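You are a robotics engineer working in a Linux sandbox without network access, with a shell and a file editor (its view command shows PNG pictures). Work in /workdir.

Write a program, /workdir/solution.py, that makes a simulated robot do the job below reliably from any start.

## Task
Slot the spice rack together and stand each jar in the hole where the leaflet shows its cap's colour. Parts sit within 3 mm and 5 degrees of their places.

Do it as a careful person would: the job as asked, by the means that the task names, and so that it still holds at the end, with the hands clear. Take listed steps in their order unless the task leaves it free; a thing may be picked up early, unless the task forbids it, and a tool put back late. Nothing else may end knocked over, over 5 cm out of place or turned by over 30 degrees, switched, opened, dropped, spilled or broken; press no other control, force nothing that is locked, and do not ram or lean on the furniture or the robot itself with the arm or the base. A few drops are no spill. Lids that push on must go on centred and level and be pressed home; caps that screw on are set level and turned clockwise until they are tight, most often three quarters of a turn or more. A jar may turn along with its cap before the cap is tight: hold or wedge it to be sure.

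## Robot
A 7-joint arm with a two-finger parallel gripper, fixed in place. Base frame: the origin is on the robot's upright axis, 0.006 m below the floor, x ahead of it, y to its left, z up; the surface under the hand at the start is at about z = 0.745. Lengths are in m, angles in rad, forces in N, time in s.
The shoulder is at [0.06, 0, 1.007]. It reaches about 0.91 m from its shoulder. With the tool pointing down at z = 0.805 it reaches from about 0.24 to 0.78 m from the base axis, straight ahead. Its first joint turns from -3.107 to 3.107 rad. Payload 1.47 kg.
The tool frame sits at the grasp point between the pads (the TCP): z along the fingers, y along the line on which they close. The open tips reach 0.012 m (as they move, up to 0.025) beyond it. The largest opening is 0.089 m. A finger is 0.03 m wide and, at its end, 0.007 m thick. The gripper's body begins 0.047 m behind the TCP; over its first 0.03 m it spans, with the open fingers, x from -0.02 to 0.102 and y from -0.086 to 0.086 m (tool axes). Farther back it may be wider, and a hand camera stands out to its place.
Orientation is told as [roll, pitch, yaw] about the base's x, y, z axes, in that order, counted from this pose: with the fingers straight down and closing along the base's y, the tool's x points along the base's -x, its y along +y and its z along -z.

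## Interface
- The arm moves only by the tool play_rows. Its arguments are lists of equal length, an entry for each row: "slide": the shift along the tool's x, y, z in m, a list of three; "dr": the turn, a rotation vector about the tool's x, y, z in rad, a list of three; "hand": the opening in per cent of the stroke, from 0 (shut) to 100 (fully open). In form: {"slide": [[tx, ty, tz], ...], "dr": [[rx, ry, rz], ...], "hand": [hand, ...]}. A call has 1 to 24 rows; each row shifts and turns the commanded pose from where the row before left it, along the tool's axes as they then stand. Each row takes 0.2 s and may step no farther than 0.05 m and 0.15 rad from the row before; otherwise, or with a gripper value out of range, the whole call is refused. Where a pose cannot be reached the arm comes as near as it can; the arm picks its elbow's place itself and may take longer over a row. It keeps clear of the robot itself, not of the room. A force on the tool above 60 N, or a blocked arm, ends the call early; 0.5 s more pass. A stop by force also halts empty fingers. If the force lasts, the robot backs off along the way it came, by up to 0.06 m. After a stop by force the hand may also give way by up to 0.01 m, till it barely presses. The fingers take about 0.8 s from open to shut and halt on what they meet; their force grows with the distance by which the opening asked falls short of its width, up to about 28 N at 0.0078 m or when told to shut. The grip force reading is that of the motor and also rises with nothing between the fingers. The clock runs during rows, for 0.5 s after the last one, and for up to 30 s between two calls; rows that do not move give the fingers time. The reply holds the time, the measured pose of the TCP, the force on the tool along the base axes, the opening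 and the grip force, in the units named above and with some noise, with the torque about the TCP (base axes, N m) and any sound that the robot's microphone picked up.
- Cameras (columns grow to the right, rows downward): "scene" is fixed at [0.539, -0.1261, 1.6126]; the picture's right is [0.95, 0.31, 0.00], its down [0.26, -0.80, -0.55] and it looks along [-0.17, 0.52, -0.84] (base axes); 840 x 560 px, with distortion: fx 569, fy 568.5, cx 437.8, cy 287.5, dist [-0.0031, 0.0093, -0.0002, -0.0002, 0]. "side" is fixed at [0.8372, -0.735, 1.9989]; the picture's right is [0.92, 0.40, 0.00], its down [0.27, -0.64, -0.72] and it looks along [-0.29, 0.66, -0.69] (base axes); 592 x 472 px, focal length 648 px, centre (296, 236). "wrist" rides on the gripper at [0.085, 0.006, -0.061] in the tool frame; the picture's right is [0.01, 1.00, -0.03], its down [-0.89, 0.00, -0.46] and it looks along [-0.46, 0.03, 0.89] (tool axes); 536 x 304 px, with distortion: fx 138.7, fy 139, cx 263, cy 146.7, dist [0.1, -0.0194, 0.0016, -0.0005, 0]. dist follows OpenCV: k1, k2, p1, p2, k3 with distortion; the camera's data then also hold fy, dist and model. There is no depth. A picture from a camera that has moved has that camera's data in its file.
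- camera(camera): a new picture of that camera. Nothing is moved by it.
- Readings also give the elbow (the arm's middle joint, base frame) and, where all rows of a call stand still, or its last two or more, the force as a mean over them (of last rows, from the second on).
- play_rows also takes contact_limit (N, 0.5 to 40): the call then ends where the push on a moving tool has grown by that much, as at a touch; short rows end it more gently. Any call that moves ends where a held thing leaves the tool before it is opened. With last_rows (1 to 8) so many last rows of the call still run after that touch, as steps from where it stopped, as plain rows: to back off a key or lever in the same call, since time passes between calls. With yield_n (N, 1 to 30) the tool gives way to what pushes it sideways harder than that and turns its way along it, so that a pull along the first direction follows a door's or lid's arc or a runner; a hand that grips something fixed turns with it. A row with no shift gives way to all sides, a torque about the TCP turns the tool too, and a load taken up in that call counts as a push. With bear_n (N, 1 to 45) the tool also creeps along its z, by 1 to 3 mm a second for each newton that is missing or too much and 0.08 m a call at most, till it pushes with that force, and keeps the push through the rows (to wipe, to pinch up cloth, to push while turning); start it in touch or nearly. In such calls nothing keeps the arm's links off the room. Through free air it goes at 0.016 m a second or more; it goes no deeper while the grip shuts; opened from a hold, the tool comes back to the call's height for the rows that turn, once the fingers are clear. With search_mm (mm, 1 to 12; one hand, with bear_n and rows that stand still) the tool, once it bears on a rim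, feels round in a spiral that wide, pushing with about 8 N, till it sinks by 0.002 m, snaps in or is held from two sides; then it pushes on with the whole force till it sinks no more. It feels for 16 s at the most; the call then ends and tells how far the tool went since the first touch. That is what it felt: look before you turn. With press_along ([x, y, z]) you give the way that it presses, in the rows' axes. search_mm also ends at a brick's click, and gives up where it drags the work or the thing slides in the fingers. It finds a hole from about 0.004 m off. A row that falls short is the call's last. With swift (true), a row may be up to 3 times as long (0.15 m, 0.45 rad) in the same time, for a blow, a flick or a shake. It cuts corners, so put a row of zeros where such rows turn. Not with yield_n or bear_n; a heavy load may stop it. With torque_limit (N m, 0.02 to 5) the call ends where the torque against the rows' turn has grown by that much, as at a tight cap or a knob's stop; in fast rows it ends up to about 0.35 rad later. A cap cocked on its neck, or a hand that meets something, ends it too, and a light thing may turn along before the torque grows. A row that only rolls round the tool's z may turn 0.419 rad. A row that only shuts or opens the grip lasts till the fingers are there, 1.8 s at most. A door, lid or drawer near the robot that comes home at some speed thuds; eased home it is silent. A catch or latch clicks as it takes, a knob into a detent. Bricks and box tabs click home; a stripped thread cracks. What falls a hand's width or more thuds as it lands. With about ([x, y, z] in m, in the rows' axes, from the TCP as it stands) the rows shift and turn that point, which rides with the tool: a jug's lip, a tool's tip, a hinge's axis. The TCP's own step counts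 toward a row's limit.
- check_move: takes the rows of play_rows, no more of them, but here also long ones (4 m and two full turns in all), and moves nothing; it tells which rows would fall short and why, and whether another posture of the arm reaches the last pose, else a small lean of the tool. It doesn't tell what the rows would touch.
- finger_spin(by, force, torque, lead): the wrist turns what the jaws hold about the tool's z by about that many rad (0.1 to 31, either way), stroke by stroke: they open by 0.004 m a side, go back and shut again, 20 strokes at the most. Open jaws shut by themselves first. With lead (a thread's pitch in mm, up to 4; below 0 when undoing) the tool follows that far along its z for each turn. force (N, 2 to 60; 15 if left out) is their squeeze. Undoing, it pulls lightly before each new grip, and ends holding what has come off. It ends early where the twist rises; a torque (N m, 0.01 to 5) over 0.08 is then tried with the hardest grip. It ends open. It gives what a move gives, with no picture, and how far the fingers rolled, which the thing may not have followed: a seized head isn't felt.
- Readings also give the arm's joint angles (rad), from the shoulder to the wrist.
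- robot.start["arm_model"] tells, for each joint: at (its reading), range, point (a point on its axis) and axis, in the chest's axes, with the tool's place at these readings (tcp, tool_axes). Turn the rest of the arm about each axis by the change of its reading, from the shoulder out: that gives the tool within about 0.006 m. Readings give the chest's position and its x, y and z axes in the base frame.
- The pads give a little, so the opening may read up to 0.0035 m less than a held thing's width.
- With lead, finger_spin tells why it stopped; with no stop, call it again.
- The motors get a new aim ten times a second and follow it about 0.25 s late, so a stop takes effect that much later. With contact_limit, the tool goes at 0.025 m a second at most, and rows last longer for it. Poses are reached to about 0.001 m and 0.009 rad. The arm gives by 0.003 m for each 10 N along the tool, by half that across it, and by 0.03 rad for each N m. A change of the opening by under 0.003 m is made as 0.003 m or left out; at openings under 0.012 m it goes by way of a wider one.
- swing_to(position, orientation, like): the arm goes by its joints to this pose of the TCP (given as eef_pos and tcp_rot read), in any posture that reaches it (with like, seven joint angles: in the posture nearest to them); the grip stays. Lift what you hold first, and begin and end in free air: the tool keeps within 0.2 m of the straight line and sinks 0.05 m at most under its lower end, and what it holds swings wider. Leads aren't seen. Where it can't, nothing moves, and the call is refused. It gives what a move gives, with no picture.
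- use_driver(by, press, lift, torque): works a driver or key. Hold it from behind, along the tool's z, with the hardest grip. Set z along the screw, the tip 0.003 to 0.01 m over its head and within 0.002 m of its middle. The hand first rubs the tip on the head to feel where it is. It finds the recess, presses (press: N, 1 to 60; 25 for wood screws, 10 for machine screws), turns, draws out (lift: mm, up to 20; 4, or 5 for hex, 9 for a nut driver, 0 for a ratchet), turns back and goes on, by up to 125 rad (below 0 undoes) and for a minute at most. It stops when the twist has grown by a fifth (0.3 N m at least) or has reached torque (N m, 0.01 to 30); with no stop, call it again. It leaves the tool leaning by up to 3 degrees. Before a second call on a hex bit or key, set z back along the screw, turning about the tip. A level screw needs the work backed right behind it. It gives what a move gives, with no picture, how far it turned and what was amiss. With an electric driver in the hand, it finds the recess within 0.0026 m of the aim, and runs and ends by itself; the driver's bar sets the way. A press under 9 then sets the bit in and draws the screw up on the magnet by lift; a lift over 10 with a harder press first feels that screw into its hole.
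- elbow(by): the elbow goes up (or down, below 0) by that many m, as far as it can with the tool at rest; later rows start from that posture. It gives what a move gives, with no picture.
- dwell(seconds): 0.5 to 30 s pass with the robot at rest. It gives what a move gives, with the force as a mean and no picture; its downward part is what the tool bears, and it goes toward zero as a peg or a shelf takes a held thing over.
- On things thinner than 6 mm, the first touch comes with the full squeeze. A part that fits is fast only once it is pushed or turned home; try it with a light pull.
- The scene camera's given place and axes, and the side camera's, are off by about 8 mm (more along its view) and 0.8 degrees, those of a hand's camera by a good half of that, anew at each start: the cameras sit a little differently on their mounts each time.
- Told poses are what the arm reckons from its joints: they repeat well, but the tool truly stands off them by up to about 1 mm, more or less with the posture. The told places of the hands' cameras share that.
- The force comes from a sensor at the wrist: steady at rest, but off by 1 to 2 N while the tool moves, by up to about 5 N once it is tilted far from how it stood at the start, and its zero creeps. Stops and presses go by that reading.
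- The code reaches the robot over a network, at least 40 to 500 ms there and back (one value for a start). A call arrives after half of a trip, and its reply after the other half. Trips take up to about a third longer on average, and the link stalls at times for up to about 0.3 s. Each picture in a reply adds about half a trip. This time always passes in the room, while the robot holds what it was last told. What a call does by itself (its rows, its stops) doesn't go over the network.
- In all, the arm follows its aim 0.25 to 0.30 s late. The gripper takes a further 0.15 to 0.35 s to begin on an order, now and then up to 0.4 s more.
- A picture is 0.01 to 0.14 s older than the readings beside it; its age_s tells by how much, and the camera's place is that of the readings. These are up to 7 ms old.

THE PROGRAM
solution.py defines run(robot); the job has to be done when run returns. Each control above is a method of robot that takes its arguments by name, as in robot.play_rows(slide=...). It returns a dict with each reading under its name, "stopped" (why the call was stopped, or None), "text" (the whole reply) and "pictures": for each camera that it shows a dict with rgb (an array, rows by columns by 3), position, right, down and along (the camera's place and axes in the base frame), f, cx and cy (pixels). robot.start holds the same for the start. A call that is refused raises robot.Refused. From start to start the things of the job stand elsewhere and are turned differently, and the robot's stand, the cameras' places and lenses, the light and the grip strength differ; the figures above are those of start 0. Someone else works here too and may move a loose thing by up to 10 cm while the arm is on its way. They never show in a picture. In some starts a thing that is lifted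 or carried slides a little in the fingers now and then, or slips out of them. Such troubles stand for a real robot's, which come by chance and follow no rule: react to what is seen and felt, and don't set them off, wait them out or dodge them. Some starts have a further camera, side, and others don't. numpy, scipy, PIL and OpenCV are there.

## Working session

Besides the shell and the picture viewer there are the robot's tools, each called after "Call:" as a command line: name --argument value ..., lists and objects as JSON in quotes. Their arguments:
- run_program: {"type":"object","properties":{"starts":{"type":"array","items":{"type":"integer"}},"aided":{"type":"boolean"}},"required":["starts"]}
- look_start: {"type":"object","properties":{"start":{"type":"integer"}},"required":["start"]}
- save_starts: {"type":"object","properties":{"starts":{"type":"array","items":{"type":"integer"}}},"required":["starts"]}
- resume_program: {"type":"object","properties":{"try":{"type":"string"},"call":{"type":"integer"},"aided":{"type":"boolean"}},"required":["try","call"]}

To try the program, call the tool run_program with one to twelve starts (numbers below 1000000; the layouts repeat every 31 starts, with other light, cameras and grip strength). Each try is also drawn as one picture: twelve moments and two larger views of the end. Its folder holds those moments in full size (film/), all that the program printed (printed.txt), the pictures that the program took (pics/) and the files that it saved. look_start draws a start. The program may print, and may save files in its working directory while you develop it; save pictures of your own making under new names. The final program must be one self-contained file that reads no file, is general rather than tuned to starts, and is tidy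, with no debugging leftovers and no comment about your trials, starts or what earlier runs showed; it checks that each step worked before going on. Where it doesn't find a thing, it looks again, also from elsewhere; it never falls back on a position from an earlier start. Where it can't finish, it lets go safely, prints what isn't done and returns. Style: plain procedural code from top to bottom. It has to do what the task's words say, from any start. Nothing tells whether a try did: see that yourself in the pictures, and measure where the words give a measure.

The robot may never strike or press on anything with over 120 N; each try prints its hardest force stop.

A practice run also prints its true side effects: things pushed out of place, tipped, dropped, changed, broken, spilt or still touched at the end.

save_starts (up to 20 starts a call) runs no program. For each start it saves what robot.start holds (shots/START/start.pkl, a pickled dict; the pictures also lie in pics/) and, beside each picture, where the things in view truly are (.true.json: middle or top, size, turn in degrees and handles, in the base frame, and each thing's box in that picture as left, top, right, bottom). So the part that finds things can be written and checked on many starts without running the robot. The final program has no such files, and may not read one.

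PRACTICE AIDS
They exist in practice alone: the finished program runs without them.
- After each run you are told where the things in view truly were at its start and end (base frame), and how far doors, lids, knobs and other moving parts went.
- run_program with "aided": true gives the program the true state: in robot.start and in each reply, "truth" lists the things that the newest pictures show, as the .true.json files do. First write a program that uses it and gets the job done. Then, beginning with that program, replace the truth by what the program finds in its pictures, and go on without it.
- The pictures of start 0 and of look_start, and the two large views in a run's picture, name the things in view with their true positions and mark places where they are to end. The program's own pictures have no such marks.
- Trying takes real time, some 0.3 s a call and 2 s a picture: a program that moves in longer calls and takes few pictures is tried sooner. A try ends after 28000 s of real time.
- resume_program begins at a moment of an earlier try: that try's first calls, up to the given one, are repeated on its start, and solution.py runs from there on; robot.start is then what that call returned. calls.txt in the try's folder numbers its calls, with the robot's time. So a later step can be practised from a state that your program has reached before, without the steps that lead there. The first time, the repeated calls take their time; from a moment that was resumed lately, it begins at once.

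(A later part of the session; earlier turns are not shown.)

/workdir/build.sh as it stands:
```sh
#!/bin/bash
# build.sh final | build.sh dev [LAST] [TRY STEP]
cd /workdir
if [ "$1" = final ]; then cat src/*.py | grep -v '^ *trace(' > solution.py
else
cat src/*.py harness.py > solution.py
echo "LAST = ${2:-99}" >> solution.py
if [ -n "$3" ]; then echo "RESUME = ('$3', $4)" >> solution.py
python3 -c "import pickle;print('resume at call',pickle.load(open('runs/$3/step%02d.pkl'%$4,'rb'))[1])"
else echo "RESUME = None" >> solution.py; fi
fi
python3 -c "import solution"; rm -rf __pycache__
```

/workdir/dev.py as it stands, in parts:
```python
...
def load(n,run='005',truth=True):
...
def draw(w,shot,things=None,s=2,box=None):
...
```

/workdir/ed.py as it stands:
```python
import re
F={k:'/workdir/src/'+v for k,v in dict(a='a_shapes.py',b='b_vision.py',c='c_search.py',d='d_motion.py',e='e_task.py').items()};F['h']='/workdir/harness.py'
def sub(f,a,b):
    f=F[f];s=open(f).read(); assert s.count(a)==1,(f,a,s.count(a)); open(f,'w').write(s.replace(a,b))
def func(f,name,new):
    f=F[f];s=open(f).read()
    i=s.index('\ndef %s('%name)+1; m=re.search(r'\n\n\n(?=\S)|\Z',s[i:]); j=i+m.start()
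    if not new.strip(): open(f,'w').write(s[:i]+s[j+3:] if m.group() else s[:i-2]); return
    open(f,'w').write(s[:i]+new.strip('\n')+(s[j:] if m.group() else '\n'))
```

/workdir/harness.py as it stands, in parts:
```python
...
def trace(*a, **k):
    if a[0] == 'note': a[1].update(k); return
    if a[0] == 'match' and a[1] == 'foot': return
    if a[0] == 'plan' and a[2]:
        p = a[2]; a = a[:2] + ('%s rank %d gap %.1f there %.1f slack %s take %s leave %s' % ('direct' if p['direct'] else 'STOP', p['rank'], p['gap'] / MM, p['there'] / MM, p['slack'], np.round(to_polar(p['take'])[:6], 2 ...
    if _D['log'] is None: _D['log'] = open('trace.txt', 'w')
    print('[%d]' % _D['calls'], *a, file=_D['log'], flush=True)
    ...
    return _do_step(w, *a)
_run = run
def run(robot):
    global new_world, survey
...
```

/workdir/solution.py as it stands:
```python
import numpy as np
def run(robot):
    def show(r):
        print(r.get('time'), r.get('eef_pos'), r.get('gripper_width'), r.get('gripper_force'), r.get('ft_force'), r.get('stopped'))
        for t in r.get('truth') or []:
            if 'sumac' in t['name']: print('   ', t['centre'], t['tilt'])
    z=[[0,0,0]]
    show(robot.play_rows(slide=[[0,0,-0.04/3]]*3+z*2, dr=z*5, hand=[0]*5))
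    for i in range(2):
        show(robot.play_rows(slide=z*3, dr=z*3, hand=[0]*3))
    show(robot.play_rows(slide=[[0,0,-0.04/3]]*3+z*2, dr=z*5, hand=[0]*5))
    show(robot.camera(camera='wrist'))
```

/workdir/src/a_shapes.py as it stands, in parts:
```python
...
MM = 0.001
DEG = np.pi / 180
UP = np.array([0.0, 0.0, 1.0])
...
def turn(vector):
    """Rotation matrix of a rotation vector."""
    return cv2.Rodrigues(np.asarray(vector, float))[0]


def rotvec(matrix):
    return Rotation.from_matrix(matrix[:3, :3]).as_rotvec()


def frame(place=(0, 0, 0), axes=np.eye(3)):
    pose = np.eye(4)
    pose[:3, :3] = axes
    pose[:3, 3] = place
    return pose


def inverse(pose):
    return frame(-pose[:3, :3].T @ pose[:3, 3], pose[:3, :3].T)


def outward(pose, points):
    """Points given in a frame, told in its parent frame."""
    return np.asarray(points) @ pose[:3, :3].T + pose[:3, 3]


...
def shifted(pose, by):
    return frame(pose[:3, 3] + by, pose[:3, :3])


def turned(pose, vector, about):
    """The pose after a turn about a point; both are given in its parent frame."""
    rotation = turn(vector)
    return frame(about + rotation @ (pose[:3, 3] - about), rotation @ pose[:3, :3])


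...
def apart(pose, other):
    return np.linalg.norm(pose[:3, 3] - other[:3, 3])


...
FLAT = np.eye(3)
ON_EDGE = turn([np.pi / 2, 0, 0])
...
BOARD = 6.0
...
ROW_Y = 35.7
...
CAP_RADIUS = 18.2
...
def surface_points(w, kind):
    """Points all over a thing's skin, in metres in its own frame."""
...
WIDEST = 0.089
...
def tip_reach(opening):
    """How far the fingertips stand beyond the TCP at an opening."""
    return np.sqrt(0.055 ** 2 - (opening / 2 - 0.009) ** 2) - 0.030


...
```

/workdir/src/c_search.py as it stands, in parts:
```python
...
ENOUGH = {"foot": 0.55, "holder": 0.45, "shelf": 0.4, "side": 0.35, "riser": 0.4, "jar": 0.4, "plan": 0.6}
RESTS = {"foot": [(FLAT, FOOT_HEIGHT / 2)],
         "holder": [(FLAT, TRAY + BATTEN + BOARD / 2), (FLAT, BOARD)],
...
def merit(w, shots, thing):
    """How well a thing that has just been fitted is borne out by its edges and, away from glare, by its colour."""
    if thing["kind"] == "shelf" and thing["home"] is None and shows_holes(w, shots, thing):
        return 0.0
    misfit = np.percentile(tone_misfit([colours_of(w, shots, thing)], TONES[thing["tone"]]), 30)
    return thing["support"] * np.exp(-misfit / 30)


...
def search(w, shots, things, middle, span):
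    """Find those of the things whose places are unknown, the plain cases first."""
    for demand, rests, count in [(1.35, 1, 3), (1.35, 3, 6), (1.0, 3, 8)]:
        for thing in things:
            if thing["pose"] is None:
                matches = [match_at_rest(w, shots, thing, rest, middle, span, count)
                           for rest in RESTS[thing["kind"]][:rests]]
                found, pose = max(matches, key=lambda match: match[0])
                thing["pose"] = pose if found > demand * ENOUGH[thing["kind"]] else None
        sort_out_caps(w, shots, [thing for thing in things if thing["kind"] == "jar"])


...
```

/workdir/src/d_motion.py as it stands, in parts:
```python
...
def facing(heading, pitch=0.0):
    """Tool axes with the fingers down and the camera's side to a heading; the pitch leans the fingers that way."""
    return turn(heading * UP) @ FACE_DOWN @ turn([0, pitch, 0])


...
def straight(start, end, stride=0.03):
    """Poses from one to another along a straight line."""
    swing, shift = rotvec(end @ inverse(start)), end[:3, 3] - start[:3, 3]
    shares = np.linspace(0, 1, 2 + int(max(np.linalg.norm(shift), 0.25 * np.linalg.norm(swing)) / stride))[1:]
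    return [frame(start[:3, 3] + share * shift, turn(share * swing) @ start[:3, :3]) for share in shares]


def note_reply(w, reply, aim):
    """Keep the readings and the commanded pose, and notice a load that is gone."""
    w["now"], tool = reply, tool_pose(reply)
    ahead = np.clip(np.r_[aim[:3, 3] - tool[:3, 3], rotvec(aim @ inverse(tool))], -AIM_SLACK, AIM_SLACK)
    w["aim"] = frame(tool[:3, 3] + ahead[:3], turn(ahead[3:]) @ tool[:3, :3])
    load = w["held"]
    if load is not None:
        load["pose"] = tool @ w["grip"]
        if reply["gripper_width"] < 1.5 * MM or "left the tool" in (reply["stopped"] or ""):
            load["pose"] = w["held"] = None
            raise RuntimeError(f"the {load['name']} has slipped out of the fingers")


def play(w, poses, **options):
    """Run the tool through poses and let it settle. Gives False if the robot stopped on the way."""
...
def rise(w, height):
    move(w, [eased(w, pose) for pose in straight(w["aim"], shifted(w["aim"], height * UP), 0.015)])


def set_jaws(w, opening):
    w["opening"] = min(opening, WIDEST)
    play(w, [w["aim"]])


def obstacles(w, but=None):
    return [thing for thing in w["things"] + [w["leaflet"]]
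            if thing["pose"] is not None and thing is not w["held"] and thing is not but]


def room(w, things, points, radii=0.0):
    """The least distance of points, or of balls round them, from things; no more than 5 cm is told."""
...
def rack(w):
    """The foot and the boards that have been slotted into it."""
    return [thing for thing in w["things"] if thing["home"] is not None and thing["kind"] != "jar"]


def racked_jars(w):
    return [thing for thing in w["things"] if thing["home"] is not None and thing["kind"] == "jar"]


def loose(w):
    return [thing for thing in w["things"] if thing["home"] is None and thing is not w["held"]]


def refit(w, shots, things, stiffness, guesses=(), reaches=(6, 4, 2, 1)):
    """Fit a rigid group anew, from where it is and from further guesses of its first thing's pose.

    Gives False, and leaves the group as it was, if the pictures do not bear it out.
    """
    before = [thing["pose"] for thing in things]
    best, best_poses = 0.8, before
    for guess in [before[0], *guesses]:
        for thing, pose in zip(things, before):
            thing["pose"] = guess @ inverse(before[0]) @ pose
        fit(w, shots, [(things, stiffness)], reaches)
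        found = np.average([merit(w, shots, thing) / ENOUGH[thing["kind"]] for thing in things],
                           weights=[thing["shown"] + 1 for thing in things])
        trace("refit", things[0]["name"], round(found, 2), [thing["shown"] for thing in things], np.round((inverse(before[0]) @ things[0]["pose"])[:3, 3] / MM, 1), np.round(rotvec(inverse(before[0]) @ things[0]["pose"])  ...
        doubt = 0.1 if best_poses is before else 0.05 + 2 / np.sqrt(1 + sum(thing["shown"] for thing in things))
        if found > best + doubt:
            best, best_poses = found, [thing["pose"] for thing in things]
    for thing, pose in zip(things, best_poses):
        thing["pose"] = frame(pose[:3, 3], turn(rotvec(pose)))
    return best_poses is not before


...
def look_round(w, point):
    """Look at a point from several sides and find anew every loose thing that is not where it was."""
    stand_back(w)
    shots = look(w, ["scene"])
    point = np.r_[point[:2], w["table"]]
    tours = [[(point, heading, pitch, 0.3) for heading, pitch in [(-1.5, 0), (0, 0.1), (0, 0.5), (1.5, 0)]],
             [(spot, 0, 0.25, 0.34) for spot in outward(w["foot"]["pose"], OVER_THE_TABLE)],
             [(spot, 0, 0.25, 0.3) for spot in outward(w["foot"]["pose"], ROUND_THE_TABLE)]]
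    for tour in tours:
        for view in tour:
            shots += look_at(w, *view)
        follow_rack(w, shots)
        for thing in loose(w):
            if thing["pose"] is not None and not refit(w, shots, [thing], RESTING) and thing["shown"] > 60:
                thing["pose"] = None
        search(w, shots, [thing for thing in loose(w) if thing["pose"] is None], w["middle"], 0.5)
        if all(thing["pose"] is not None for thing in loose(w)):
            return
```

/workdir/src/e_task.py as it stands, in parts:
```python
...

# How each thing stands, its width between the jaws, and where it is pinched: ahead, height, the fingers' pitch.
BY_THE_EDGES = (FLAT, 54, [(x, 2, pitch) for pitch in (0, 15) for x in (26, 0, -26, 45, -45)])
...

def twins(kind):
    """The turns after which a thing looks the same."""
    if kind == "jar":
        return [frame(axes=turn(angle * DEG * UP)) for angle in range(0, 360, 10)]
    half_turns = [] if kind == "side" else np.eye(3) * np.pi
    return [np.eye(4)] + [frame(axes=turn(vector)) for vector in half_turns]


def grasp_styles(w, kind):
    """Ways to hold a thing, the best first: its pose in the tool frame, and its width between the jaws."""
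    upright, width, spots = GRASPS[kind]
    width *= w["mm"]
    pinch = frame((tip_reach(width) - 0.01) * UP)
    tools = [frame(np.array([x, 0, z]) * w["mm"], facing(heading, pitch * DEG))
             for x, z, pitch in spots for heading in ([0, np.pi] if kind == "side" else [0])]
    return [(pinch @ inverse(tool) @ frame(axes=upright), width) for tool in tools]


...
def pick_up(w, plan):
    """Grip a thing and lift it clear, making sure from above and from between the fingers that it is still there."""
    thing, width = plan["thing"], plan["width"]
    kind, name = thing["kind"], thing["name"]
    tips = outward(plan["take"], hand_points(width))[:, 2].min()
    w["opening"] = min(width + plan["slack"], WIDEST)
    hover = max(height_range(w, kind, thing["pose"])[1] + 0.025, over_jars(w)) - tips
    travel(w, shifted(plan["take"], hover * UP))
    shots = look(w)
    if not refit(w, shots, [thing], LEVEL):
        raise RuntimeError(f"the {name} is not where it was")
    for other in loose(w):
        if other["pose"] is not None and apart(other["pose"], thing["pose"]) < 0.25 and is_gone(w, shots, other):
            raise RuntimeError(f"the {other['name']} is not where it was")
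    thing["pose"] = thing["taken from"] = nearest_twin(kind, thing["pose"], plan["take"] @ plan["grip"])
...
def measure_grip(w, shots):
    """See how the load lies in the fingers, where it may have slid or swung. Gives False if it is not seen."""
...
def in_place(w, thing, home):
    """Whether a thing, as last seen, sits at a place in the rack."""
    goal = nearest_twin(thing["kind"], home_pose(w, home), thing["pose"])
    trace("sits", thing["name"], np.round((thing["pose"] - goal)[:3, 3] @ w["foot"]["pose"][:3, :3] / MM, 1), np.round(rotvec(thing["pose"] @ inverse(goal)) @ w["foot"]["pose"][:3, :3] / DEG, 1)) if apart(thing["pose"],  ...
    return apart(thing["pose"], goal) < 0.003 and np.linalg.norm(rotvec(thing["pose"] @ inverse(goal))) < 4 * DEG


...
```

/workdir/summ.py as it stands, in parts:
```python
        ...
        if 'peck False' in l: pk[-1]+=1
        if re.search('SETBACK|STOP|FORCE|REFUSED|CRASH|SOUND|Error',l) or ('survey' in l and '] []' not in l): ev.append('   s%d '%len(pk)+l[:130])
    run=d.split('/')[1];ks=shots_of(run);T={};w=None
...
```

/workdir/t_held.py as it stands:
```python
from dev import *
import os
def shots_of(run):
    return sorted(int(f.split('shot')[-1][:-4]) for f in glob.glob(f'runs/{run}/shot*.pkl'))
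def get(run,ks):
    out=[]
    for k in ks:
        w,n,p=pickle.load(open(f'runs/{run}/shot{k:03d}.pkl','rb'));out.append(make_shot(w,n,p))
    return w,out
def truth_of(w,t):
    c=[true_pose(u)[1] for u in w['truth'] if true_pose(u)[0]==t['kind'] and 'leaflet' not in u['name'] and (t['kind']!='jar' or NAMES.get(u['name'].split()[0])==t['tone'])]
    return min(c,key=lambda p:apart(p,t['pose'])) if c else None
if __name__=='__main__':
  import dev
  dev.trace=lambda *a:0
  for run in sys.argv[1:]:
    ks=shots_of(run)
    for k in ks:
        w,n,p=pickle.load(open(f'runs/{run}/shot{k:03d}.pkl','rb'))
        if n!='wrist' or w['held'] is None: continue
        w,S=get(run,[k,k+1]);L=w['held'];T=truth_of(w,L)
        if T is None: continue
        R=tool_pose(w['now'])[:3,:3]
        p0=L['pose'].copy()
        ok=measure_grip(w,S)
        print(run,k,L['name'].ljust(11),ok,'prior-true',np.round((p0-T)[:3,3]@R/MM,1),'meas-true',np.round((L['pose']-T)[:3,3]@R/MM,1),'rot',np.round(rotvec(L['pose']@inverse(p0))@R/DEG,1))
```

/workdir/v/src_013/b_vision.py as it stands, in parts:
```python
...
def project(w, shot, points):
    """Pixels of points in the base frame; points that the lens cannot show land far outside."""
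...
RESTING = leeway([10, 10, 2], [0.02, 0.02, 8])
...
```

```bash
cd /workdir; cp -r src v/src_014; cat > /tmp/e.py <<'E'
import sys; sys.path.insert(0,'/workdir')
from ed import *
sub('d','''            load["pose"] = w["held"] = None
''','''            load["pose"], w["held"], w["opening"] = None, None, load["opening"]
''')
sub('e','''    w["opening"] = min(width + plan["slack"], WIDEST)
    hover''','''    w["opening"] = thing["opening"] = min(width + plan["slack"], WIDEST)
    hover''')
sub('d','0.05 + 2 / np.sqrt(1 + sum(thing["shown"] for thing in things))','0.07 + 40 / (1 + sum(thing["shown"] for thing in things))')
sub('d','''            if thing["pose"] is not None and not refit(w, shots, [thing], RESTING) and thing["shown"] > 60:
                thing["pose"] = None
''','''            if thing["pose"] is not None:
                refit(w, shots, [thing], RESTING)
                if thing["shown"] > 60 and merit(w, shots, thing) < PLAIN * ENOUGH[thing["kind"]]:
                    thing["pose"] = None
''')
sub('c','[(1.35, 1, 3), (1.35, 3, 6), (1.0, 3, 8)]','[(PLAIN, 1, 3), (PLAIN, 3, 6), (1.0, 3, 8)]')
sub('c','RESTS = {"foot"','PLAIN = 1.35\nRESTS = {"foot"')
sub('e','''    return apart(thing["pose"], goal) < 0.003 and np.linalg.norm(rotvec(thing["pose"] @ inverse(goal))) < 4 * DEG
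''','''    shift, swing = (8, 8) if thing["kind"] == "jar" else (3, 4)  # a jar that near can only be in its hole
    return apart(thing["pose"], goal) < shift * MM and np.linalg.norm(rotvec(thing["pose"] @ inverse(goal))) < swing * DEG
''')
s=open(F['e']).read()
i=s.index('# How each thing stands');j=s.index('def twins')
s=s[:i]+'''# The ways to pinch each thing, the best first: its attitude before the hand, its width between the jaws, the place
# in its own frame, and the fingers' pitch. The last of each are for a thing that has fallen over.
BY_THE_EDGES = [(FLAT, 54, (x, 0, z), pitch) for z, pitch in [(2, 0), (2, 15), (7.7, 0)] for x in (26, 0, -26, 45, -45)]
GRASPS = {
    "side": [(turn(yaw * UP) @ ON_EDGE, BOARD, place, pitch)
             for place, pitches in [((27, 20, 0), (0, 20, -20, 35)), ((-25, -18, 0), (0, 15))]
             for pitch in pitches for yaw in (0, np.pi)]
    + [(turn(way * np.pi / 2 * UP) @ ON_EDGE, 40, (ROW_Y, 26, -way * z), pitch)
       for z, pitch in [(14.1, 60), (15.7, 45), (-15.7, -45)] for way in (1, -1)],
    "riser": [(ON_EDGE, BOARD, (x, 12, 0), pitch) for pitch in (0, 20, -20) for x in (26, 0, -26)],
    "shelf": BY_THE_EDGES,
    "holder": BY_THE_EDGES,
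    "jar": [(FLAT, 2 * CAP_RADIUS, (x, 0, z), pitch) for x, z, pitch in [
        (0, 18, 0), (0, 36, 0), (0, 39, 0), (0, 31, 20), (0, 31, -20), (0, 31, 35), (0, 31, 45), (4, 15, -45),
        (4, 15, -30), (-2, 15, 65), (0, 31, 55), (0, 0, -90), (0, 0, 90), (2, 0, -65), (-2, 0, 115)]],
}


'''+s[j:]
open(F['e'],'w').write(s)
func('e','grasp_styles','''
def grasp_styles(w, kind):
    """Ways to hold a thing, the best first: its pose in the tool frame, and its width between the jaws."""
    styles = []
    for attitude, width, place, pitch in GRASPS[kind]:
        pinch = frame((tip_reach(width * w["mm"]) - 0.01) * UP, facing(0, pitch * DEG).T @ attitude)
        styles.append((pinch @ frame(-w["mm"] * np.array(place)), width * w["mm"]))
    return styles
''')
sub('h','_run = run\n','''_pick_up = pick_up
_rng = np.random.default_rng()
def pick_up(w, plan):
    _pick_up(w, plan)
    t = w['held']
    if 'dropped' not in t:
        t['dropped'] = _rng.random() < FAULTS.get(t['name'], FAULTS.get(t['kind'], 0))
        if t['dropped']:
            h, a = _rng.uniform(0.001, 0.05), _rng.normal(0, FAULTS.get('tilt', 4), 2)
            trace('INJECT drop', t['name'], round(h + 0.04, 3), a)
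            rise(w, h); play(w, straight(w['aim'], turned(w['aim'], np.r_[a * DEG, 0], w['aim'][:3, 3])))
            w['held'] = t['pose'] = None
            set_jaws(w, t['opening'])
            raise RuntimeError('injected drop')
_attempt = attempt
def attempt(w, name, home, depths):
    for t in loose(w):
        if t['name'] == name and 'shoved' not in t and t['pose'] is not None:
            t['shoved'] = True
            for group, p in [([t], FAULTS.get('shove', 0)), (rack(w) + racked_jars(w), FAULTS.get('shove rack', 0))]:
                if _rng.random() < p:
                    for _ in range(50):
                        d = turn(_rng.uniform(0, 6.3) * UP)[0] * _rng.uniform(0.015, 0.1); a = _rng.normal(0, 8) * DEG
                        M = shifted(turned(np.eye(4), a * UP, group[0]['pose'][:3, 3]), d)
                        if room(w, [o for o in obstacles(w) if all(o is not g for g in group)], outward(M @ group[0]['pose'], surface_points(w, group[0]['kind']))) > 0.005:
                            trace('INJECT shove', group[0]['name'], d, round(a / DEG))
                            for g in group: g['pose'] = M @ g['pose']
                            break
    return _attempt(w, name, home, depths)
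_run = run
''')
E
python3 /tmp/e.py; sed -i 's|^echo "LAST = .*|&; echo "FAULTS = ${FAULTS:-dict()}" >> solution.py|' build.sh; sed -i "s/SETBACK|STOP|FORCE/INJECT|SETBACK|STOP|FORCE/" summ.py; OMP_NUM_THREADS=1 python3 t_sim.py 014; FAULTS="dict(jar=0.8,tilt=9)" ./build.sh dev; tail -3 solution.py
```

```text
014_start0 0 0 0 0 0(8/0) 0 0 0 0 0 0 0 6 2 2 1 head 0 bend 0.29 29s []
014_start15 0 0 1 0 0 0 0 0 3 0 0 0 3 3 3 0 head 1 bend 0.22 26s []
014_start7 0 0 0 0 0(4/1) 0 0 1 0 0 0 3 2 2 2 2 head 0 bend 0.29 28s []
LAST = 99
FAULTS = dict(jar=0.8,tilt=9)
RESUME = None
```

Call:
run_program --starts '[32,35]' --aided true

```text
start 32: the program ran to its end; ended at 2348 s after 937 calls; force stops 0; side effects: salt jar on the floor; picture: runs/017_start32/film.png
truly, at the start (base frame, m): spice rack foot middle [0.333, 0.508, 0.744], turned -48.0 degrees; stepped side middle [0.092, 0.535, 0.794], turned 133.0 degrees; jar holder middle [0.053, 0.687, 0.754], turned -134.0 degrees; stepped side middle [0.196, 0.633, 0.794], turned 133.0 degrees; jar holder middle [0.178, 0.37, 0.754], turned -48.0 degrees; riser board middle [0.22, 0.405, 0.773], turned 129.0 degrees; step shelf middle [0.108, 0.627, 0.754], turned 50.0 degrees; basil jar middle [0.295, 0.237, 0.784], turned -124.0 degrees; chilli jar middle [0.394, 0.118, 0.776], turned -115.0 degrees; cumin jar middle [0.539, 0.486, 0.776], turned 68.0 degrees; garlic jar middle [0.482, 0.422, 0.784], turned 78.0 degrees; ginger jar middle [0.432, 0.301, 0.784], turned -36.0 degrees; paprika jar middle [0.607, 0.393, 0.776], turned 26.0 degrees; turmeric jar middle [0.385, 0.333, 0.784], turned 66.0 degrees; salt jar middle [0.403, 0.224, 0.784], turned -38.0 degrees; sumac jar middle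 [0.357, 0.268, 0.784], turned 174.0 degrees
truly, at the end (base frame, m): spice rack foot middle [0.333, 0.509, 0.744], turned -48.0 degrees; stepped side middle [0.412, 0.423, 0.793], turned -48.0 degrees; jar holder middle [0.308, 0.487, 0.783], turned -48.0 degrees; stepped side middle [0.255, 0.595, 0.793], turned -48.0 degrees; jar holder middle [0.359, 0.532, 0.832], turned -48.0 degrees; riser board middle [0.344, 0.519, 0.771], turned 132.0 degrees; step shelf middle [0.358, 0.532, 0.804], turned -48.0 degrees; basil jar middle [0.301, 0.596, 0.847], turned -48.0 degrees; chilli jar middle [0.33, 0.563, 0.847], turned -1.0 degrees; cumin jar middle [0.36, 0.532, 0.847], turned 161.0 degrees; garlic jar middle [0.387, 0.5, 0.847], turned -141.0 degrees; ginger jar middle [0.416, 0.469, 0.847], turned 122.0 degrees; paprika jar middle [0.251, 0.55, 0.794], turned 65.0 degrees; turmeric jar middle [0.28, 0.52, 0.794], turned 125.0 degrees; salt jar middle [0.74, 0.142, 0.014], turned 37.0 degrees; sumac jar middle [0.336, 0.455, 0.794], turned 82.0 degrees
 reach).
Looking again: the arm did not get where it was sent (out of reach).
Trying again: the arm did not get where it was sent (out of reach).
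Trying again: the arm did not get where it was sent (out of reach).
Trying again: the arm did not get where it was sent (out of reach).
Looking again: the arm did not get where it was sent (out of reach).
Trying again: the arm did not get where it was sent (out of reach).
Trying again: the arm did not get where it was sent (out of reach).
Trying again: the arm did not get where it was sent (out of reach).
Looking again: the arm did not get where it was sent (out of reach).
Trying again: the arm did not get where it was sent (out of reach).
Trying again: the arm did not get where it was sent (out of reach).
Trying again: the arm did not get where it was sent (out of reach).
Trying again: the arm did not get where it was sent (out of reach).
Trying again: the arm did not get where it was sent (out of reach).
Trying again: the arm did not get where it was sent (out of reach).
Looking again: injected drop.
Looking again: the blue jar is not where it was.
Looking again: the blue jar is not where it was.
Looking again: there is no way to take hold of the blue jar.
Looking again: the blue jar is not to be seen.
Looking again: there is no way to take hold of the blue jar.
Looking again: there is no way to take hold of the blue jar.
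Looking again: there is no way to take hold of the blue jar.
Trying again: the arm did not get where it was sent (out of reach).
Trying again: the arm did not get where it was sent (out of reach).
Trying again: the arm did not get where it was sent (out of reach).
Looking again: there is no way to take hold of the blue jar.
Trying again: the arm did not get where it was sent (out of reach).
Trying again: the arm did not get where it was sent (out of reach).
Trying again: the arm did not get where it was sent (out of reach).
Looking again: there is no way to take hold of the blue jar.
Trying again: the arm did not get where it was sent (out of reach).
Trying again: the arm did not get where it was sent (out of reach).
Trying again: the arm did not get where it was sent (out of reach).
Looking again: there is no way to take hold of the blue jar.
Trying again: the arm did not get where it was sent (out of reach).
Trying again: the arm did not get where it was sent (out of reach).
Trying again: the arm did not get where it was sent (out of reach).
Looking again: injected drop.
Not done: blue jar.

start 35: the program ran to its end; ended at 3186 s after 1817 calls; force stops 0; side effects: none; picture: runs/017_start35/film.png
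truly, at the start (base frame, m): spice rack foot middle [0.51, 0.034, 0.742], turned -81.0 degrees; stepped side middle [0.359, 0.236, 0.793], turned 94.0 degrees; jar holder middle [0.423, 0.377, 0.752], turned -175.0 degrees; stepped side middle [0.504, 0.245, 0.793], turned 94.0 degrees; jar holder middle [0.428, 0.299, 0.752], turned -169.0 degrees; riser board middle [0.414, 0.049, 0.771], turned 98.0 degrees; step shelf middle [0.334, 0.044, 0.752], turned -88.0 degrees; garlic jar middle [0.344, -0.167, 0.782], turned -74.0 degrees; chilli jar middle [0.323, -0.278, 0.774], turned -141.0 degrees; cumin jar middle [0.447, -0.291, 0.774], turned 6.0 degrees; pepper jar middle [0.624, -0.29, 0.774], turned 119.0 degrees; ginger jar middle [0.444, -0.154, 0.782], turned -85.0 degrees; paprika jar middle [0.678, -0.031, 0.774], turned 144.0 degrees; basil jar middle [0.569, -0.171, 0.782], turned -45.0 degrees; turmeric jar middle [0.589, -0.216, 0.782], turned -108.0 degrees; sumac jar middle [0.481, -0.225, 0.782], turned -21.0 degrees
truly, at the end (base frame, m): spice rack foot middle [0.555, 0.033, 0.742], turned -83.0 degrees; stepped side middle [0.542, 0.15, 0.791], turned -84.0 degrees; jar holder middle [0.423, 0.377, 0.752], turned -175.0 degrees; stepped side middle [0.568, -0.085, 0.791], turned -84.0 degrees; jar holder middle [0.428, 0.299, 0.752], turned -169.0 degrees; riser board middle [0.571, 0.031, 0.775], turned -83.0 degrees; step shelf middle [0.334, 0.044, 0.752], turned -88.0 degrees; garlic jar middle [0.344, -0.167, 0.782], turned -74.0 degrees; chilli jar middle [0.323, -0.278, 0.774], turned -141.0 degrees; cumin jar middle [0.447, -0.291, 0.774], turned 6.0 degrees; pepper jar middle [0.624, -0.29, 0.774], turned 119.0 degrees;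 ginger jar middle [0.444, -0.154, 0.782], turned -85.0 degrees; paprika jar middle [0.678, -0.031, 0.774], turned 144.0 degrees; basil jar middle [0.569, -0.171, 0.782], turned -45.0 degrees; turmeric jar middle [0.589, -0.216, 0.782], turned -108.0 degrees; sumac jar middle [0.481, -0.225, 0.782], turned -21.0 degrees
Looking again: the riser does not go in.
Looking again: the riser does not go in.
Looking again: the riser does not go in.
Looking again: the riser does not sit well.
Looking again: the riser does not sit well.
Looking again: the riser does not go in.
Looking again: the riser does not sit well.
Looking again: the riser does not go in.
Looking again: the riser does not sit well.
Looking again: the riser does not sit well.
Looking again: the riser does not sit well.
Looking again: the riser does not go in.
Looking again: the riser does not go in.
Looking again: the riser does not sit well.
Looking again: the riser does not go in.
Looking again: the riser does not sit well.
Not done: riser, shelf, holder, holder, pink jar, orange jar, brown jar, black jar, teal jar, red jar, green jar, yellow jar, purple jar, blue jar.
```

```bash
cd /workdir; grep -v " match " runs/017_start35/trace.txt | cut -c1-210 | awk '/STEP 1 /,0' | head -62; grep -E "survey|cal " runs/017_start35/trace.txt | cut -c1-200
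```

```text
[30] STEP 1 side real 107 cpu 49 sim 86 [0.621, -0.079, 0.063, 2.169, 0.014, 0.805, -0.035]
[30] plan side direct rank 0 gap 10.5 there 12.0 slack 0.02 take [0.53 0.48 0.83 2.68 0.   0.  ] leave [-0.16  0.5   0.82  0.31 -0.    0.  ]
[34] refit side 2.36 [234] [ 0.2 -0.  -0.2] [-0.   0.1 -0. ]
[38] gripped 0.0056 0.0058 [0.1, 0.3, 0.0] [-0.03, 0.02, 0.0]
[43] refit side 2.26 [188] [0.  0.4 0.3] [-0.1 -0.1  0.3]
[43] refit foot 1.46 [1023] [ 0.4 -0.2 -0. ] [-0.  -0.  -0.1]
[45] peck True [[-0.3, -0.4, 5.7], [-0.6, -0.1, 14.5]] [0.0, 0.3, -0.3] [-0.05, -0.01, 0.02]
[47] peck True [[0.0, -0.5, 3.2], [-0.4, -0.5, 6.7]] [0.0, 0.2, -0.3] [-0.03, -0.01, 0.0]
[48] down [0.8 0.1 1.4] [0.0, 0.5, -0.1] [-0.06, -0.02, 0.01]
[55] refit foot 1.44 [1426] [-0.1  0.2  0. ] [-0.   0.  -0.1]
[55] refit side 2.15 [303] [ 0.1 -1.3  0.1] [-0.  -0.2  0.8]
[55] sits side [0.2 0.9 0. ] [-0.1  0.2 -0.1]
[55] refit side 2.16 [303] [ 0.3 -0.   0.2] [ 0.2 -0.  -0. ]
[55] STEP 2 side real 171 cpu 51 sim 162 [0.272, 0.075, -0.438, 2.128, 0.047, 0.85, -0.054]
[55] plan side direct rank 0 gap 10.7 there 12.0 slack 0.02 take [ 0.71  0.36  0.83  2.5  -0.    0.  ] leave [ 0.32  0.48  0.82 -0.17 -0.    0.  ]
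[59] refit side 2.53 [208] [ 0.4 -0.  -0.2] [-0.  -0.1 -0. ]
[63] gripped 0.0056 0.0058 [0.0, 0.0, 0.0] [-0.02, 0.0, 0.0]
[68] refit side 2.14 [182] [0.3 0.1 0.4] [ 0.2 -0.2 -0.1]
[68] refit foot 1.6 [741, 110] [ 0.1 -0.   0. ] [ 0.  0. -0.]
[70] peck True [[0.0, -0.3, 5.9], [-0.5, 0.0, 14.5]] [0.2, 0.2, -0.3] [-0.02, 0.03, 0.01]
[72] peck True [[0.2, -0.2, 3.2], [-0.3, -0.1, 5.9]] [0.0, 0.5, -0.3] [-0.05, 0.0, 0.0]
[73] down [1.  0.3 0.5] [0.3, 0.0, 0.4] [-0.03, 0.03, 0.0]
[80] refit foot 1.52 [1184, 303] [ 0.1 -0.1 -0. ] [-0.   0.   0.1]
[80] refit side 2.19 [318] [-0.2 -0.7 -0. ] [0.4 0.2 0.2]
[80] sits side [-0.2  1.  -0.2] [-0.3  0.4 -0.1]
[80] refit side 2.1 [303] [ 0.2 -0.   0.2] [0.2 0.  0. ]
[80] refit side 2.14 [318] [ 0.3 -0.  -0.3] [ 0.6  0.  -0. ]
[80] STEP 3 riser real 225 cpu 52 sim 211 [0.25, 0.072, -0.414, 2.129, 0.037, 0.845, -0.044]
[80] plan riser direct rank 0 gap 11.6 there 6.6 slack 0.02 take [ 0.07  0.36  0.8  -1.5  -0.   -0.  ] leave [0.13 0.47 0.79 1.59 0.   0.  ]
[83] refit riser 2.01 [238] [0.6 0.  0.1] [-0.  0.  0.]
[87] gripped 0.0056 0.0058 [-0.1, 0.9, 1.4] [0.29, 0.13, 0.05]
[92] refit riser 1.74 [136] [ 2.   3.5 -0.2] [0.5 0.2 3.4]
[92] refit foot 1.5 [485, 51, 170] [-0.2  0.2  0. ] [-0.  -0.  -0.1]
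[94] peck False [[-0.1, 0.3, 17.3], [-0.2, 0.1, 25.5]] [0.5, 0.3, -0.3] [-0.02, 0.09, -0.01]
[96] peck False [[0.3, -0.2, 15.7], [0.1, 0.0, 25.4]] [0.2, 0.5, 0.1] [0.01, 0.03, 0.0]
[98] peck False [[0.8, -0.1, 15.7], [0.6, 0.1, 25.0]] [0.3, 0.7, 1.2] [0.11, 0.04, -0.02]
[100] peck False [[-0.2, 0.1, 15.9], [-0.4, 0.3, 24.8]] [-0.1, 1.1, 1.3] [0.1, 0.03, 0.01]
[102] peck True [[0.3, -0.2, 6.6], [0.1, 0.0, 16.6]] [0.4, 0.3, -0.4] [-0.04, 0.05, -0.01]
[104] peck False [[1.8, -0.4, 7.1], [1.7, -0.5, 14.9]] [0.5, 0.1, 0.4] [-0.16, 0.04, 0.02]
[106] peck False [[0.2, 0.0, 7.3], [0.1, -0.8, 14.7]] [0.7, 0.2, 0.8] [-0.26, 0.02, 0.02]
[108] peck False [[-0.8, 0.2, 7.2], [-0.9, -0.7, 14.3]] [0.1, 0.5, 1.0] [-0.21, 0.0, 0.0]
[110] peck False [[-1.7, 0.5, 7.7], [-1.8, -0.8, 14.0]] [-0.2, 0.5, -0.3] [-0.07, 0.05, 0.01]
[112] peck False [[0.3, 0.4, 5.2], [0.1, -1.2, 13.6]] [0.5, 0.3, -0.1] [-0.02, 0.03, -0.03]
[114] peck False [[-0.0, 0.3, 5.3], [-0.1, -0.2, 13.1]] [0.3, 0.4, -0.3] [0.0, 0.03, 0.0]
[116] peck False [[-0.6, 0.0, 5.5], [-0.7, -0.3, 12.9]] [0.2, 0.3, 0.5] [0.0, 0.06, 0.0]
[118] peck False [[0.7, -0.7, 5.7], [0.6, -1.1, 13.1]] [0.4, 0.0, -0.1] [0.0, 0.01, 0.03]
[120] peck False [[-0.6, -0.7, 5.8], [-0.7, 0.4, 14.2]] [0.1, 0.2, -0.2] [0.0, 0.02, 0.0]
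[122] peck False [[-0.9, -1.0, 5.6], [-1.0, -1.2, 12.4]] [0.1, 0.1, 0.5] [0.08, 0.05, 0.0]
[124] peck False [[0.7, -0.5, 5.8], [0.6, -0.3, 12.9]] [0.1, 0.3, -0.1] [-0.08, 0.01, -0.02]
[126] peck False [[-0.9, -0.5, 5.4], [-1.1, -0.2, 14.7]] [0.0, 0.2, -0.7] [-0.04, 0.0, 0.0]
[128] peck False [[0.1, -1.1, 5.4], [-0.0, -1.9, 13.2]] [0.9, 0.0, -0.5] [-0.01, -0.01, 0.07]
[130] peck False [[-0.5, -0.2, 5.9], [-0.6, 0.7, 12.7]] [0.3, 0.3, -0.6] [-0.04, -0.01, -0.01]
[132] peck False [[-2.2, -0.8, 5.7], [-2.3, -1.4, 10.9]] [0.0, 0.2, 0.0] [0.03, 0.04, 0.01]
[134] peck False [[2.0, -0.6, 5.8], [1.9, -1.0, 12.9]] [0.0, 0.2, 0.1] [0.04, 0.03, 0.02]
[136] peck False [[-0.9, -1.2, 5.4], [-1.1, 0.1, 14.3]] [0.1, 0.3, -0.8] [-0.05, 0.01, 0.01]
[138] peck False [[-0.9, -0.8, 5.4], [-1.0, -2.1, 12.2]] [-0.2, 0.1, 0.0] [0.05, 0.01, 0.01]
[141] refit riser 1.62 [135] [ 2.4  1.2 -0.3] [-0.2  0.2  3.1]
[141] refit riser 1.79 [142] [ 0.4  0.6 -0.2] [ 0.1 -0.1  1.2]
[141] refit riser 1.73 [110] [ 3.1 -4.   0.2] [0.1 0.5 5.4]
[141] refit foot 1.53 [506, 60, 205] [ 2.6 -0.5 -0. ] [-0.  -0.  -0.8]
[142] FORCE [-0.6, -1.4, 8.0]
[143] peck False [[-0.0, 1.2, 18.7], [-0.2, 2.1, 27.3]] [0.2, -0.2, -0.5] [0.01, 0.01, 0.0]
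[20] cal agree [0.09, np.float64(0.843980075304782)]
[30] survey ['pink', 'orange', 'brown', 'black', 'teal', 'red', 'green', 'yellow', 'purple', 'blue'] [] 0.0009656286542178305
```

```bash
cd /workdir; grep -E "STEP|INJECT|SETBACK|plan|SOUND|elbow|now" runs/017_start32/trace.txt | cut -c1-150 | awk '/STEP 7 /,0' | head -70
```

```text
[185] STEP 7 green jar real 410 cpu 61 sim 374 [1.239, 0.351, -0.391, 1.775, 0.166, 0.946, -0.124]
[185] plan green jar direct rank 0 gap 12.0 there 11.9 slack 0.02 take [ 0.79  0.33  0.81 -0.16  0.    0.  ] leave [ 1.19  0.64  0.88  0.78 -0.   -0. 
[203] STEP 8 orange jar real 443 cpu 63 sim 404 [1.307, 0.642, -0.183, 1.203, 0.106, 1.307, -0.831]
[203] plan orange jar direct rank 0 gap 12.0 there 11.7 slack 0.02 take [ 0.34  0.35  0.81 -0.02 -0.    0.  ] leave [ 1.12  0.62  0.88  1.19 -0.   -0.
[223] STEP 9 brown jar real 482 cpu 65 sim 439 [1.3, 0.576, -0.232, 1.311, 0.094, 1.276, -1.236]
[223] plan brown jar direct rank 0 gap 12.0 there 11.6 slack 0.02 take [ 0.79  0.68  0.81 -0.1   0.   -0.  ] leave [ 1.06  0.61  0.88  1.25  0.   -0. 
[241] STEP 10 pink jar real 519 cpu 68 sim 470 [1.25, 0.518, -0.236, 1.401, 0.084, 1.244, -1.297]
[241] plan pink jar direct rank 0 gap 11.7 there 11.6 slack 0.02 take [ 0.78  0.6   0.81 -1.22  0.   -0.  ] leave [ 0.99  0.6   0.88  1.32  0.   -0.  
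[243] elbow [1.342, 0.632, -0.714, 1.602, 0.454, 1.079, 0.934]
[244]   now [0.991, 0.525, -0.253, 1.618, 0.145, 1.018, 1.122]
[251] INJECT drop pink jar 0.08 [-10.612   4.691]
[254] SETBACK injected drop
[265] plan pink jar direct rank 1 gap 11.8 there 11.6 slack 0.02 take [ 0.77  0.57  0.83 -0.98  0.    0.  ] leave [ 0.99  0.6   0.89  1.32  0.   -0.  
[285] STEP 11 teal jar real 599 cpu 74 sim 555 [0.908, 0.449, 0.117, 1.452, -0.066, 1.246, -1.274]
[285] plan teal jar direct rank 0 gap 11.9 there 11.6 slack 0.02 take [ 0.68  0.48  0.81 -0.76 -0.    0.  ] leave [ 0.92  0.59  0.88  1.39  0.   -0.  
[294] INJECT drop teal jar 0.063 [0.6   5.104]
[297] SETBACK injected drop
[308] plan teal jar direct rank 1 gap 9.5 there 11.6 slack 0.02 take [ 0.7   0.46  0.83 -1.22 -0.    0.  ] leave [ 0.92  0.59  0.89  1.39  0.   -0.  ]
[328] STEP 12 red jar real 678 cpu 79 sim 638 [0.97, 0.41, -0.051, 1.508, -0.002, 1.227, -1.379]
[328] plan red jar direct rank 0 gap 12.0 there 6.7 slack 0.02 take [ 0.62  0.67  0.81 -0.05 -0.   -0.  ] leave [ 1.24  0.58  0.82  0.03  0.   -0.  ]
[347] STEP 13 yellow jar real 715 cpu 82 sim 671 [1.358, 0.44, -0.141, 1.674, 0.063, 1.028, -0.061]
[347] plan yellow jar direct rank 2 gap 12.0 there 2.9 slack 0.02 take [ 0.8   0.47  0.83 -0.02  0.    0.  ] leave [ 1.17  0.56  0.84  0.62  0.   -0. 
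[365] STEP 14 blue jar real 750 cpu 85 sim 700 [1.265, 0.354, -0.105, 1.735, 0.033, 1.051, -0.635]
[365] plan blue jar direct rank 2 gap 11.9 there 2.4 slack 0.02 take [ 0.58  0.41  0.83 -0.66 -0.    0.  ] leave [ 1.1   0.55  0.84  0.69  0.   -0.  ]
[373] INJECT drop blue jar 0.062 [-1.304 -8.957]
[376] SOUND heard: thud
[376] SETBACK injected drop
[388] elbow [1.197, -0.147, -0.628, 2.15, -0.112, 0.86, 0.058]
[389]   now [1.197, -0.147, -0.628, 2.15, -0.112, 0.86, 0.058]
[408] SETBACK the blue jar is not to be seen
[419] plan blue jar None
[419] SETBACK there is no way to take hold of the blue jar
[430] plan blue jar None
[430] SETBACK there is no way to take hold of the blue jar
[441] plan blue jar None
[441] SETBACK there is no way to take hold of the blue jar
[452] SETBACK look_round the arm did not get where it was sent (out of reach)
[454] SETBACK look_round the arm did not get where it was sent (out of reach)
[455] elbow [2.969, -0.661, -0.607, 2.176, -0.358, 1.531, 0.363]
[456]   now [2.969, -0.661, -0.607, 2.176, -0.358, 1.529, 0.363]
[465] SETBACK look_round the arm did not get where it was sent (out of reach)
[465] plan blue jar None
[465] SETBACK there is no way to take hold of the blue jar
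[468] SETBACK look_round the arm did not get where it was sent (out of reach)
[475] elbow [-0.045, 0.508, 2.087, 2.559, -0.911, 0.482, 0.634]
[476]   now [-0.613, 0.304, 2.658, 2.616, -0.33, 0.309, 0.215]
[478] elbow [1.138, 0.417, 1.349, 1.854, -0.435, 1.223, -0.981]
[479]   now [1.138, 0.417, 1.349, 1.854, -0.435, 1.223, -0.981]
[480] plan blue jar None
[480] SETBACK there is no way to take hold of the blue jar
[482] elbow [0.874, 1.267, 2.358, 2.089, -0.853, 2.025, 0.949]
[483]   now [0.873, 1.267, 2.358, 2.089, -0.853, 2.025, 0.949]
[485] elbow [0.953, 1.047, 1.74, 1.761, -1.023, 1.62, 1.962]
[486]   now [0.953, 0.496, 1.368, 1.819, -0.51, 1.257, 1.655]
[488] elbow [1.276, 0.803, 1.417, 1.648, -0.85, 1.314, 0.49]
[489]   now [1.445, 0.497, 1.037, 1.681, -0.476, 1.127, 0.283]
[491] elbow [0.264, 0.387, 1.991, 2.478, -0.791, 0.417, 0.55]
[492]   now [0.265, 0.387, 1.991, 2.478, -0.791, 0.417, 0.55]
[494] elbow [1.421, 0.686, 1.424, 1.71, -0.691, 1.367, -0.841]
[495]   now [1.428, 0.66, 1.398, 1.712, -0.663, 1.351, -0.859]
[496] plan blue jar None
[496] SETBACK there is no way to take hold of the blue jar
[498] elbow [1.59, 1.667, 2.611, 2.012, -1.063, 2.522, 1.311]
[499]   now [1.59, 1.667, 2.611, 2.012, -1.063, 2.522, 1.311]
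[501] elbow [1.504, 1.651, 2.224, 1.609, -1.644, 2.224, 2.054]
[502]   now [1.311, 1.272, 1.859, 1.62, -1.25, 1.833, 2.011]
[504] elbow [1.618, 1.326, 1.834, 1.456, -1.407, 1.773, 0.618]
[505]   now [1.599, 0.859, 1.354, 1.494, -0.883, 1.37, 0.471]
[507] elbow [0.84, 0.688, 1.721, 2.332, -1.182, 0.688, 0.791]
[508]   now [0.799, 0.545, 1.716, 2.347, -1.04, 0.567, 0.714]
```

```bash
cd /workdir; cat mont.py; cat > t_q.py <<'E'
from t_held import *
R='017_start35'
for k in (85,91,140):
    w,S=get(R,[k,k+1]);print(k,w['now']['eef_pos'],w['now']['tcp_rot'],[(t['centre'],t['yaw'],t['tilt']) for t in w['truth'] if 'riser' in t['name']], w['things'][3]['pose'][:3,3])
w,S=get(R,[91,92]);L=w['held']
a=[draw(w,S[0],[L],2)];c=project(w,S[1],L['pose'][None,:3,3])[0];box=(c[0]-130,c[1]-75,c[0]+138,c[1]+77)
a.append(draw(w,S[1],[L],3,box))
measure_grip(w,S)
a+=[draw(w,S[0],[L],2),draw(w,S[1],[L],3,box)]
H=608
rows=[np.hstack([a[i],cv2.copyMakeBorder(a[i+1],0,H-a[i+1].shape[0],0,0,0)]) for i in (0,2)]
cv2.imwrite('v/q.png',np.vstack(rows)[:,:,::-1])
E
python3 t_q.py
```

```text
import cv2,numpy as np
def mont(ims,cols,out,s=1.0,rgb=True,labels=None):
    ims=[cv2.resize(np.ascontiguousarray(i),None,fx=s,fy=s,interpolation=cv2.INTER_CUBIC if s>=1 else cv2.INTER_AREA) for i in ims]
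    h=max(i.shape[0] for i in ims);w=max(i.shape[1] for i in ims)
    rows=(len(ims)+cols-1)//cols
    M=np.zeros((rows*h,cols*w,3),np.uint8)
    for k,i in enumerate(ims):
        if i.ndim==2:i=np.dstack([i]*3)
        i=np.ascontiguousarray(np.clip(i,0,255).astype(np.uint8))
        cv2.putText(i,str(k if labels is None else labels[k]),(3,14),0,0.5,(255,255,0),1)
        M[k//cols*h:k//cols*h+i.shape[0],k%cols*w:k%cols*w+i.shape[1]]=i
    cv2.imwrite(out,M[:,:,::-1] if rgb else M)
85 [0.4168, 0.023, 0.7962] [0.001, 0.001, 1.702] [([0.414, 0.049, 0.771], 98.0, 0)] [0.414 0.048 0.77 ]
91 [0.5213, 0.06, 0.8355] [0.002, -0.002, -1.426] [([0.525, 0.035, 0.81], -82.0, 0)] [0.525 0.035 0.81 ]
140 [0.5217, 0.0599, 0.8519] [0.01, -0.063, -1.424] [([0.526, 0.034, 0.828], -82.0, 2)] [0.525 0.036 0.831]
refit riser 1.74 [136] [ 2.   3.5 -0.2] [0.5 0.2 3.4]
```

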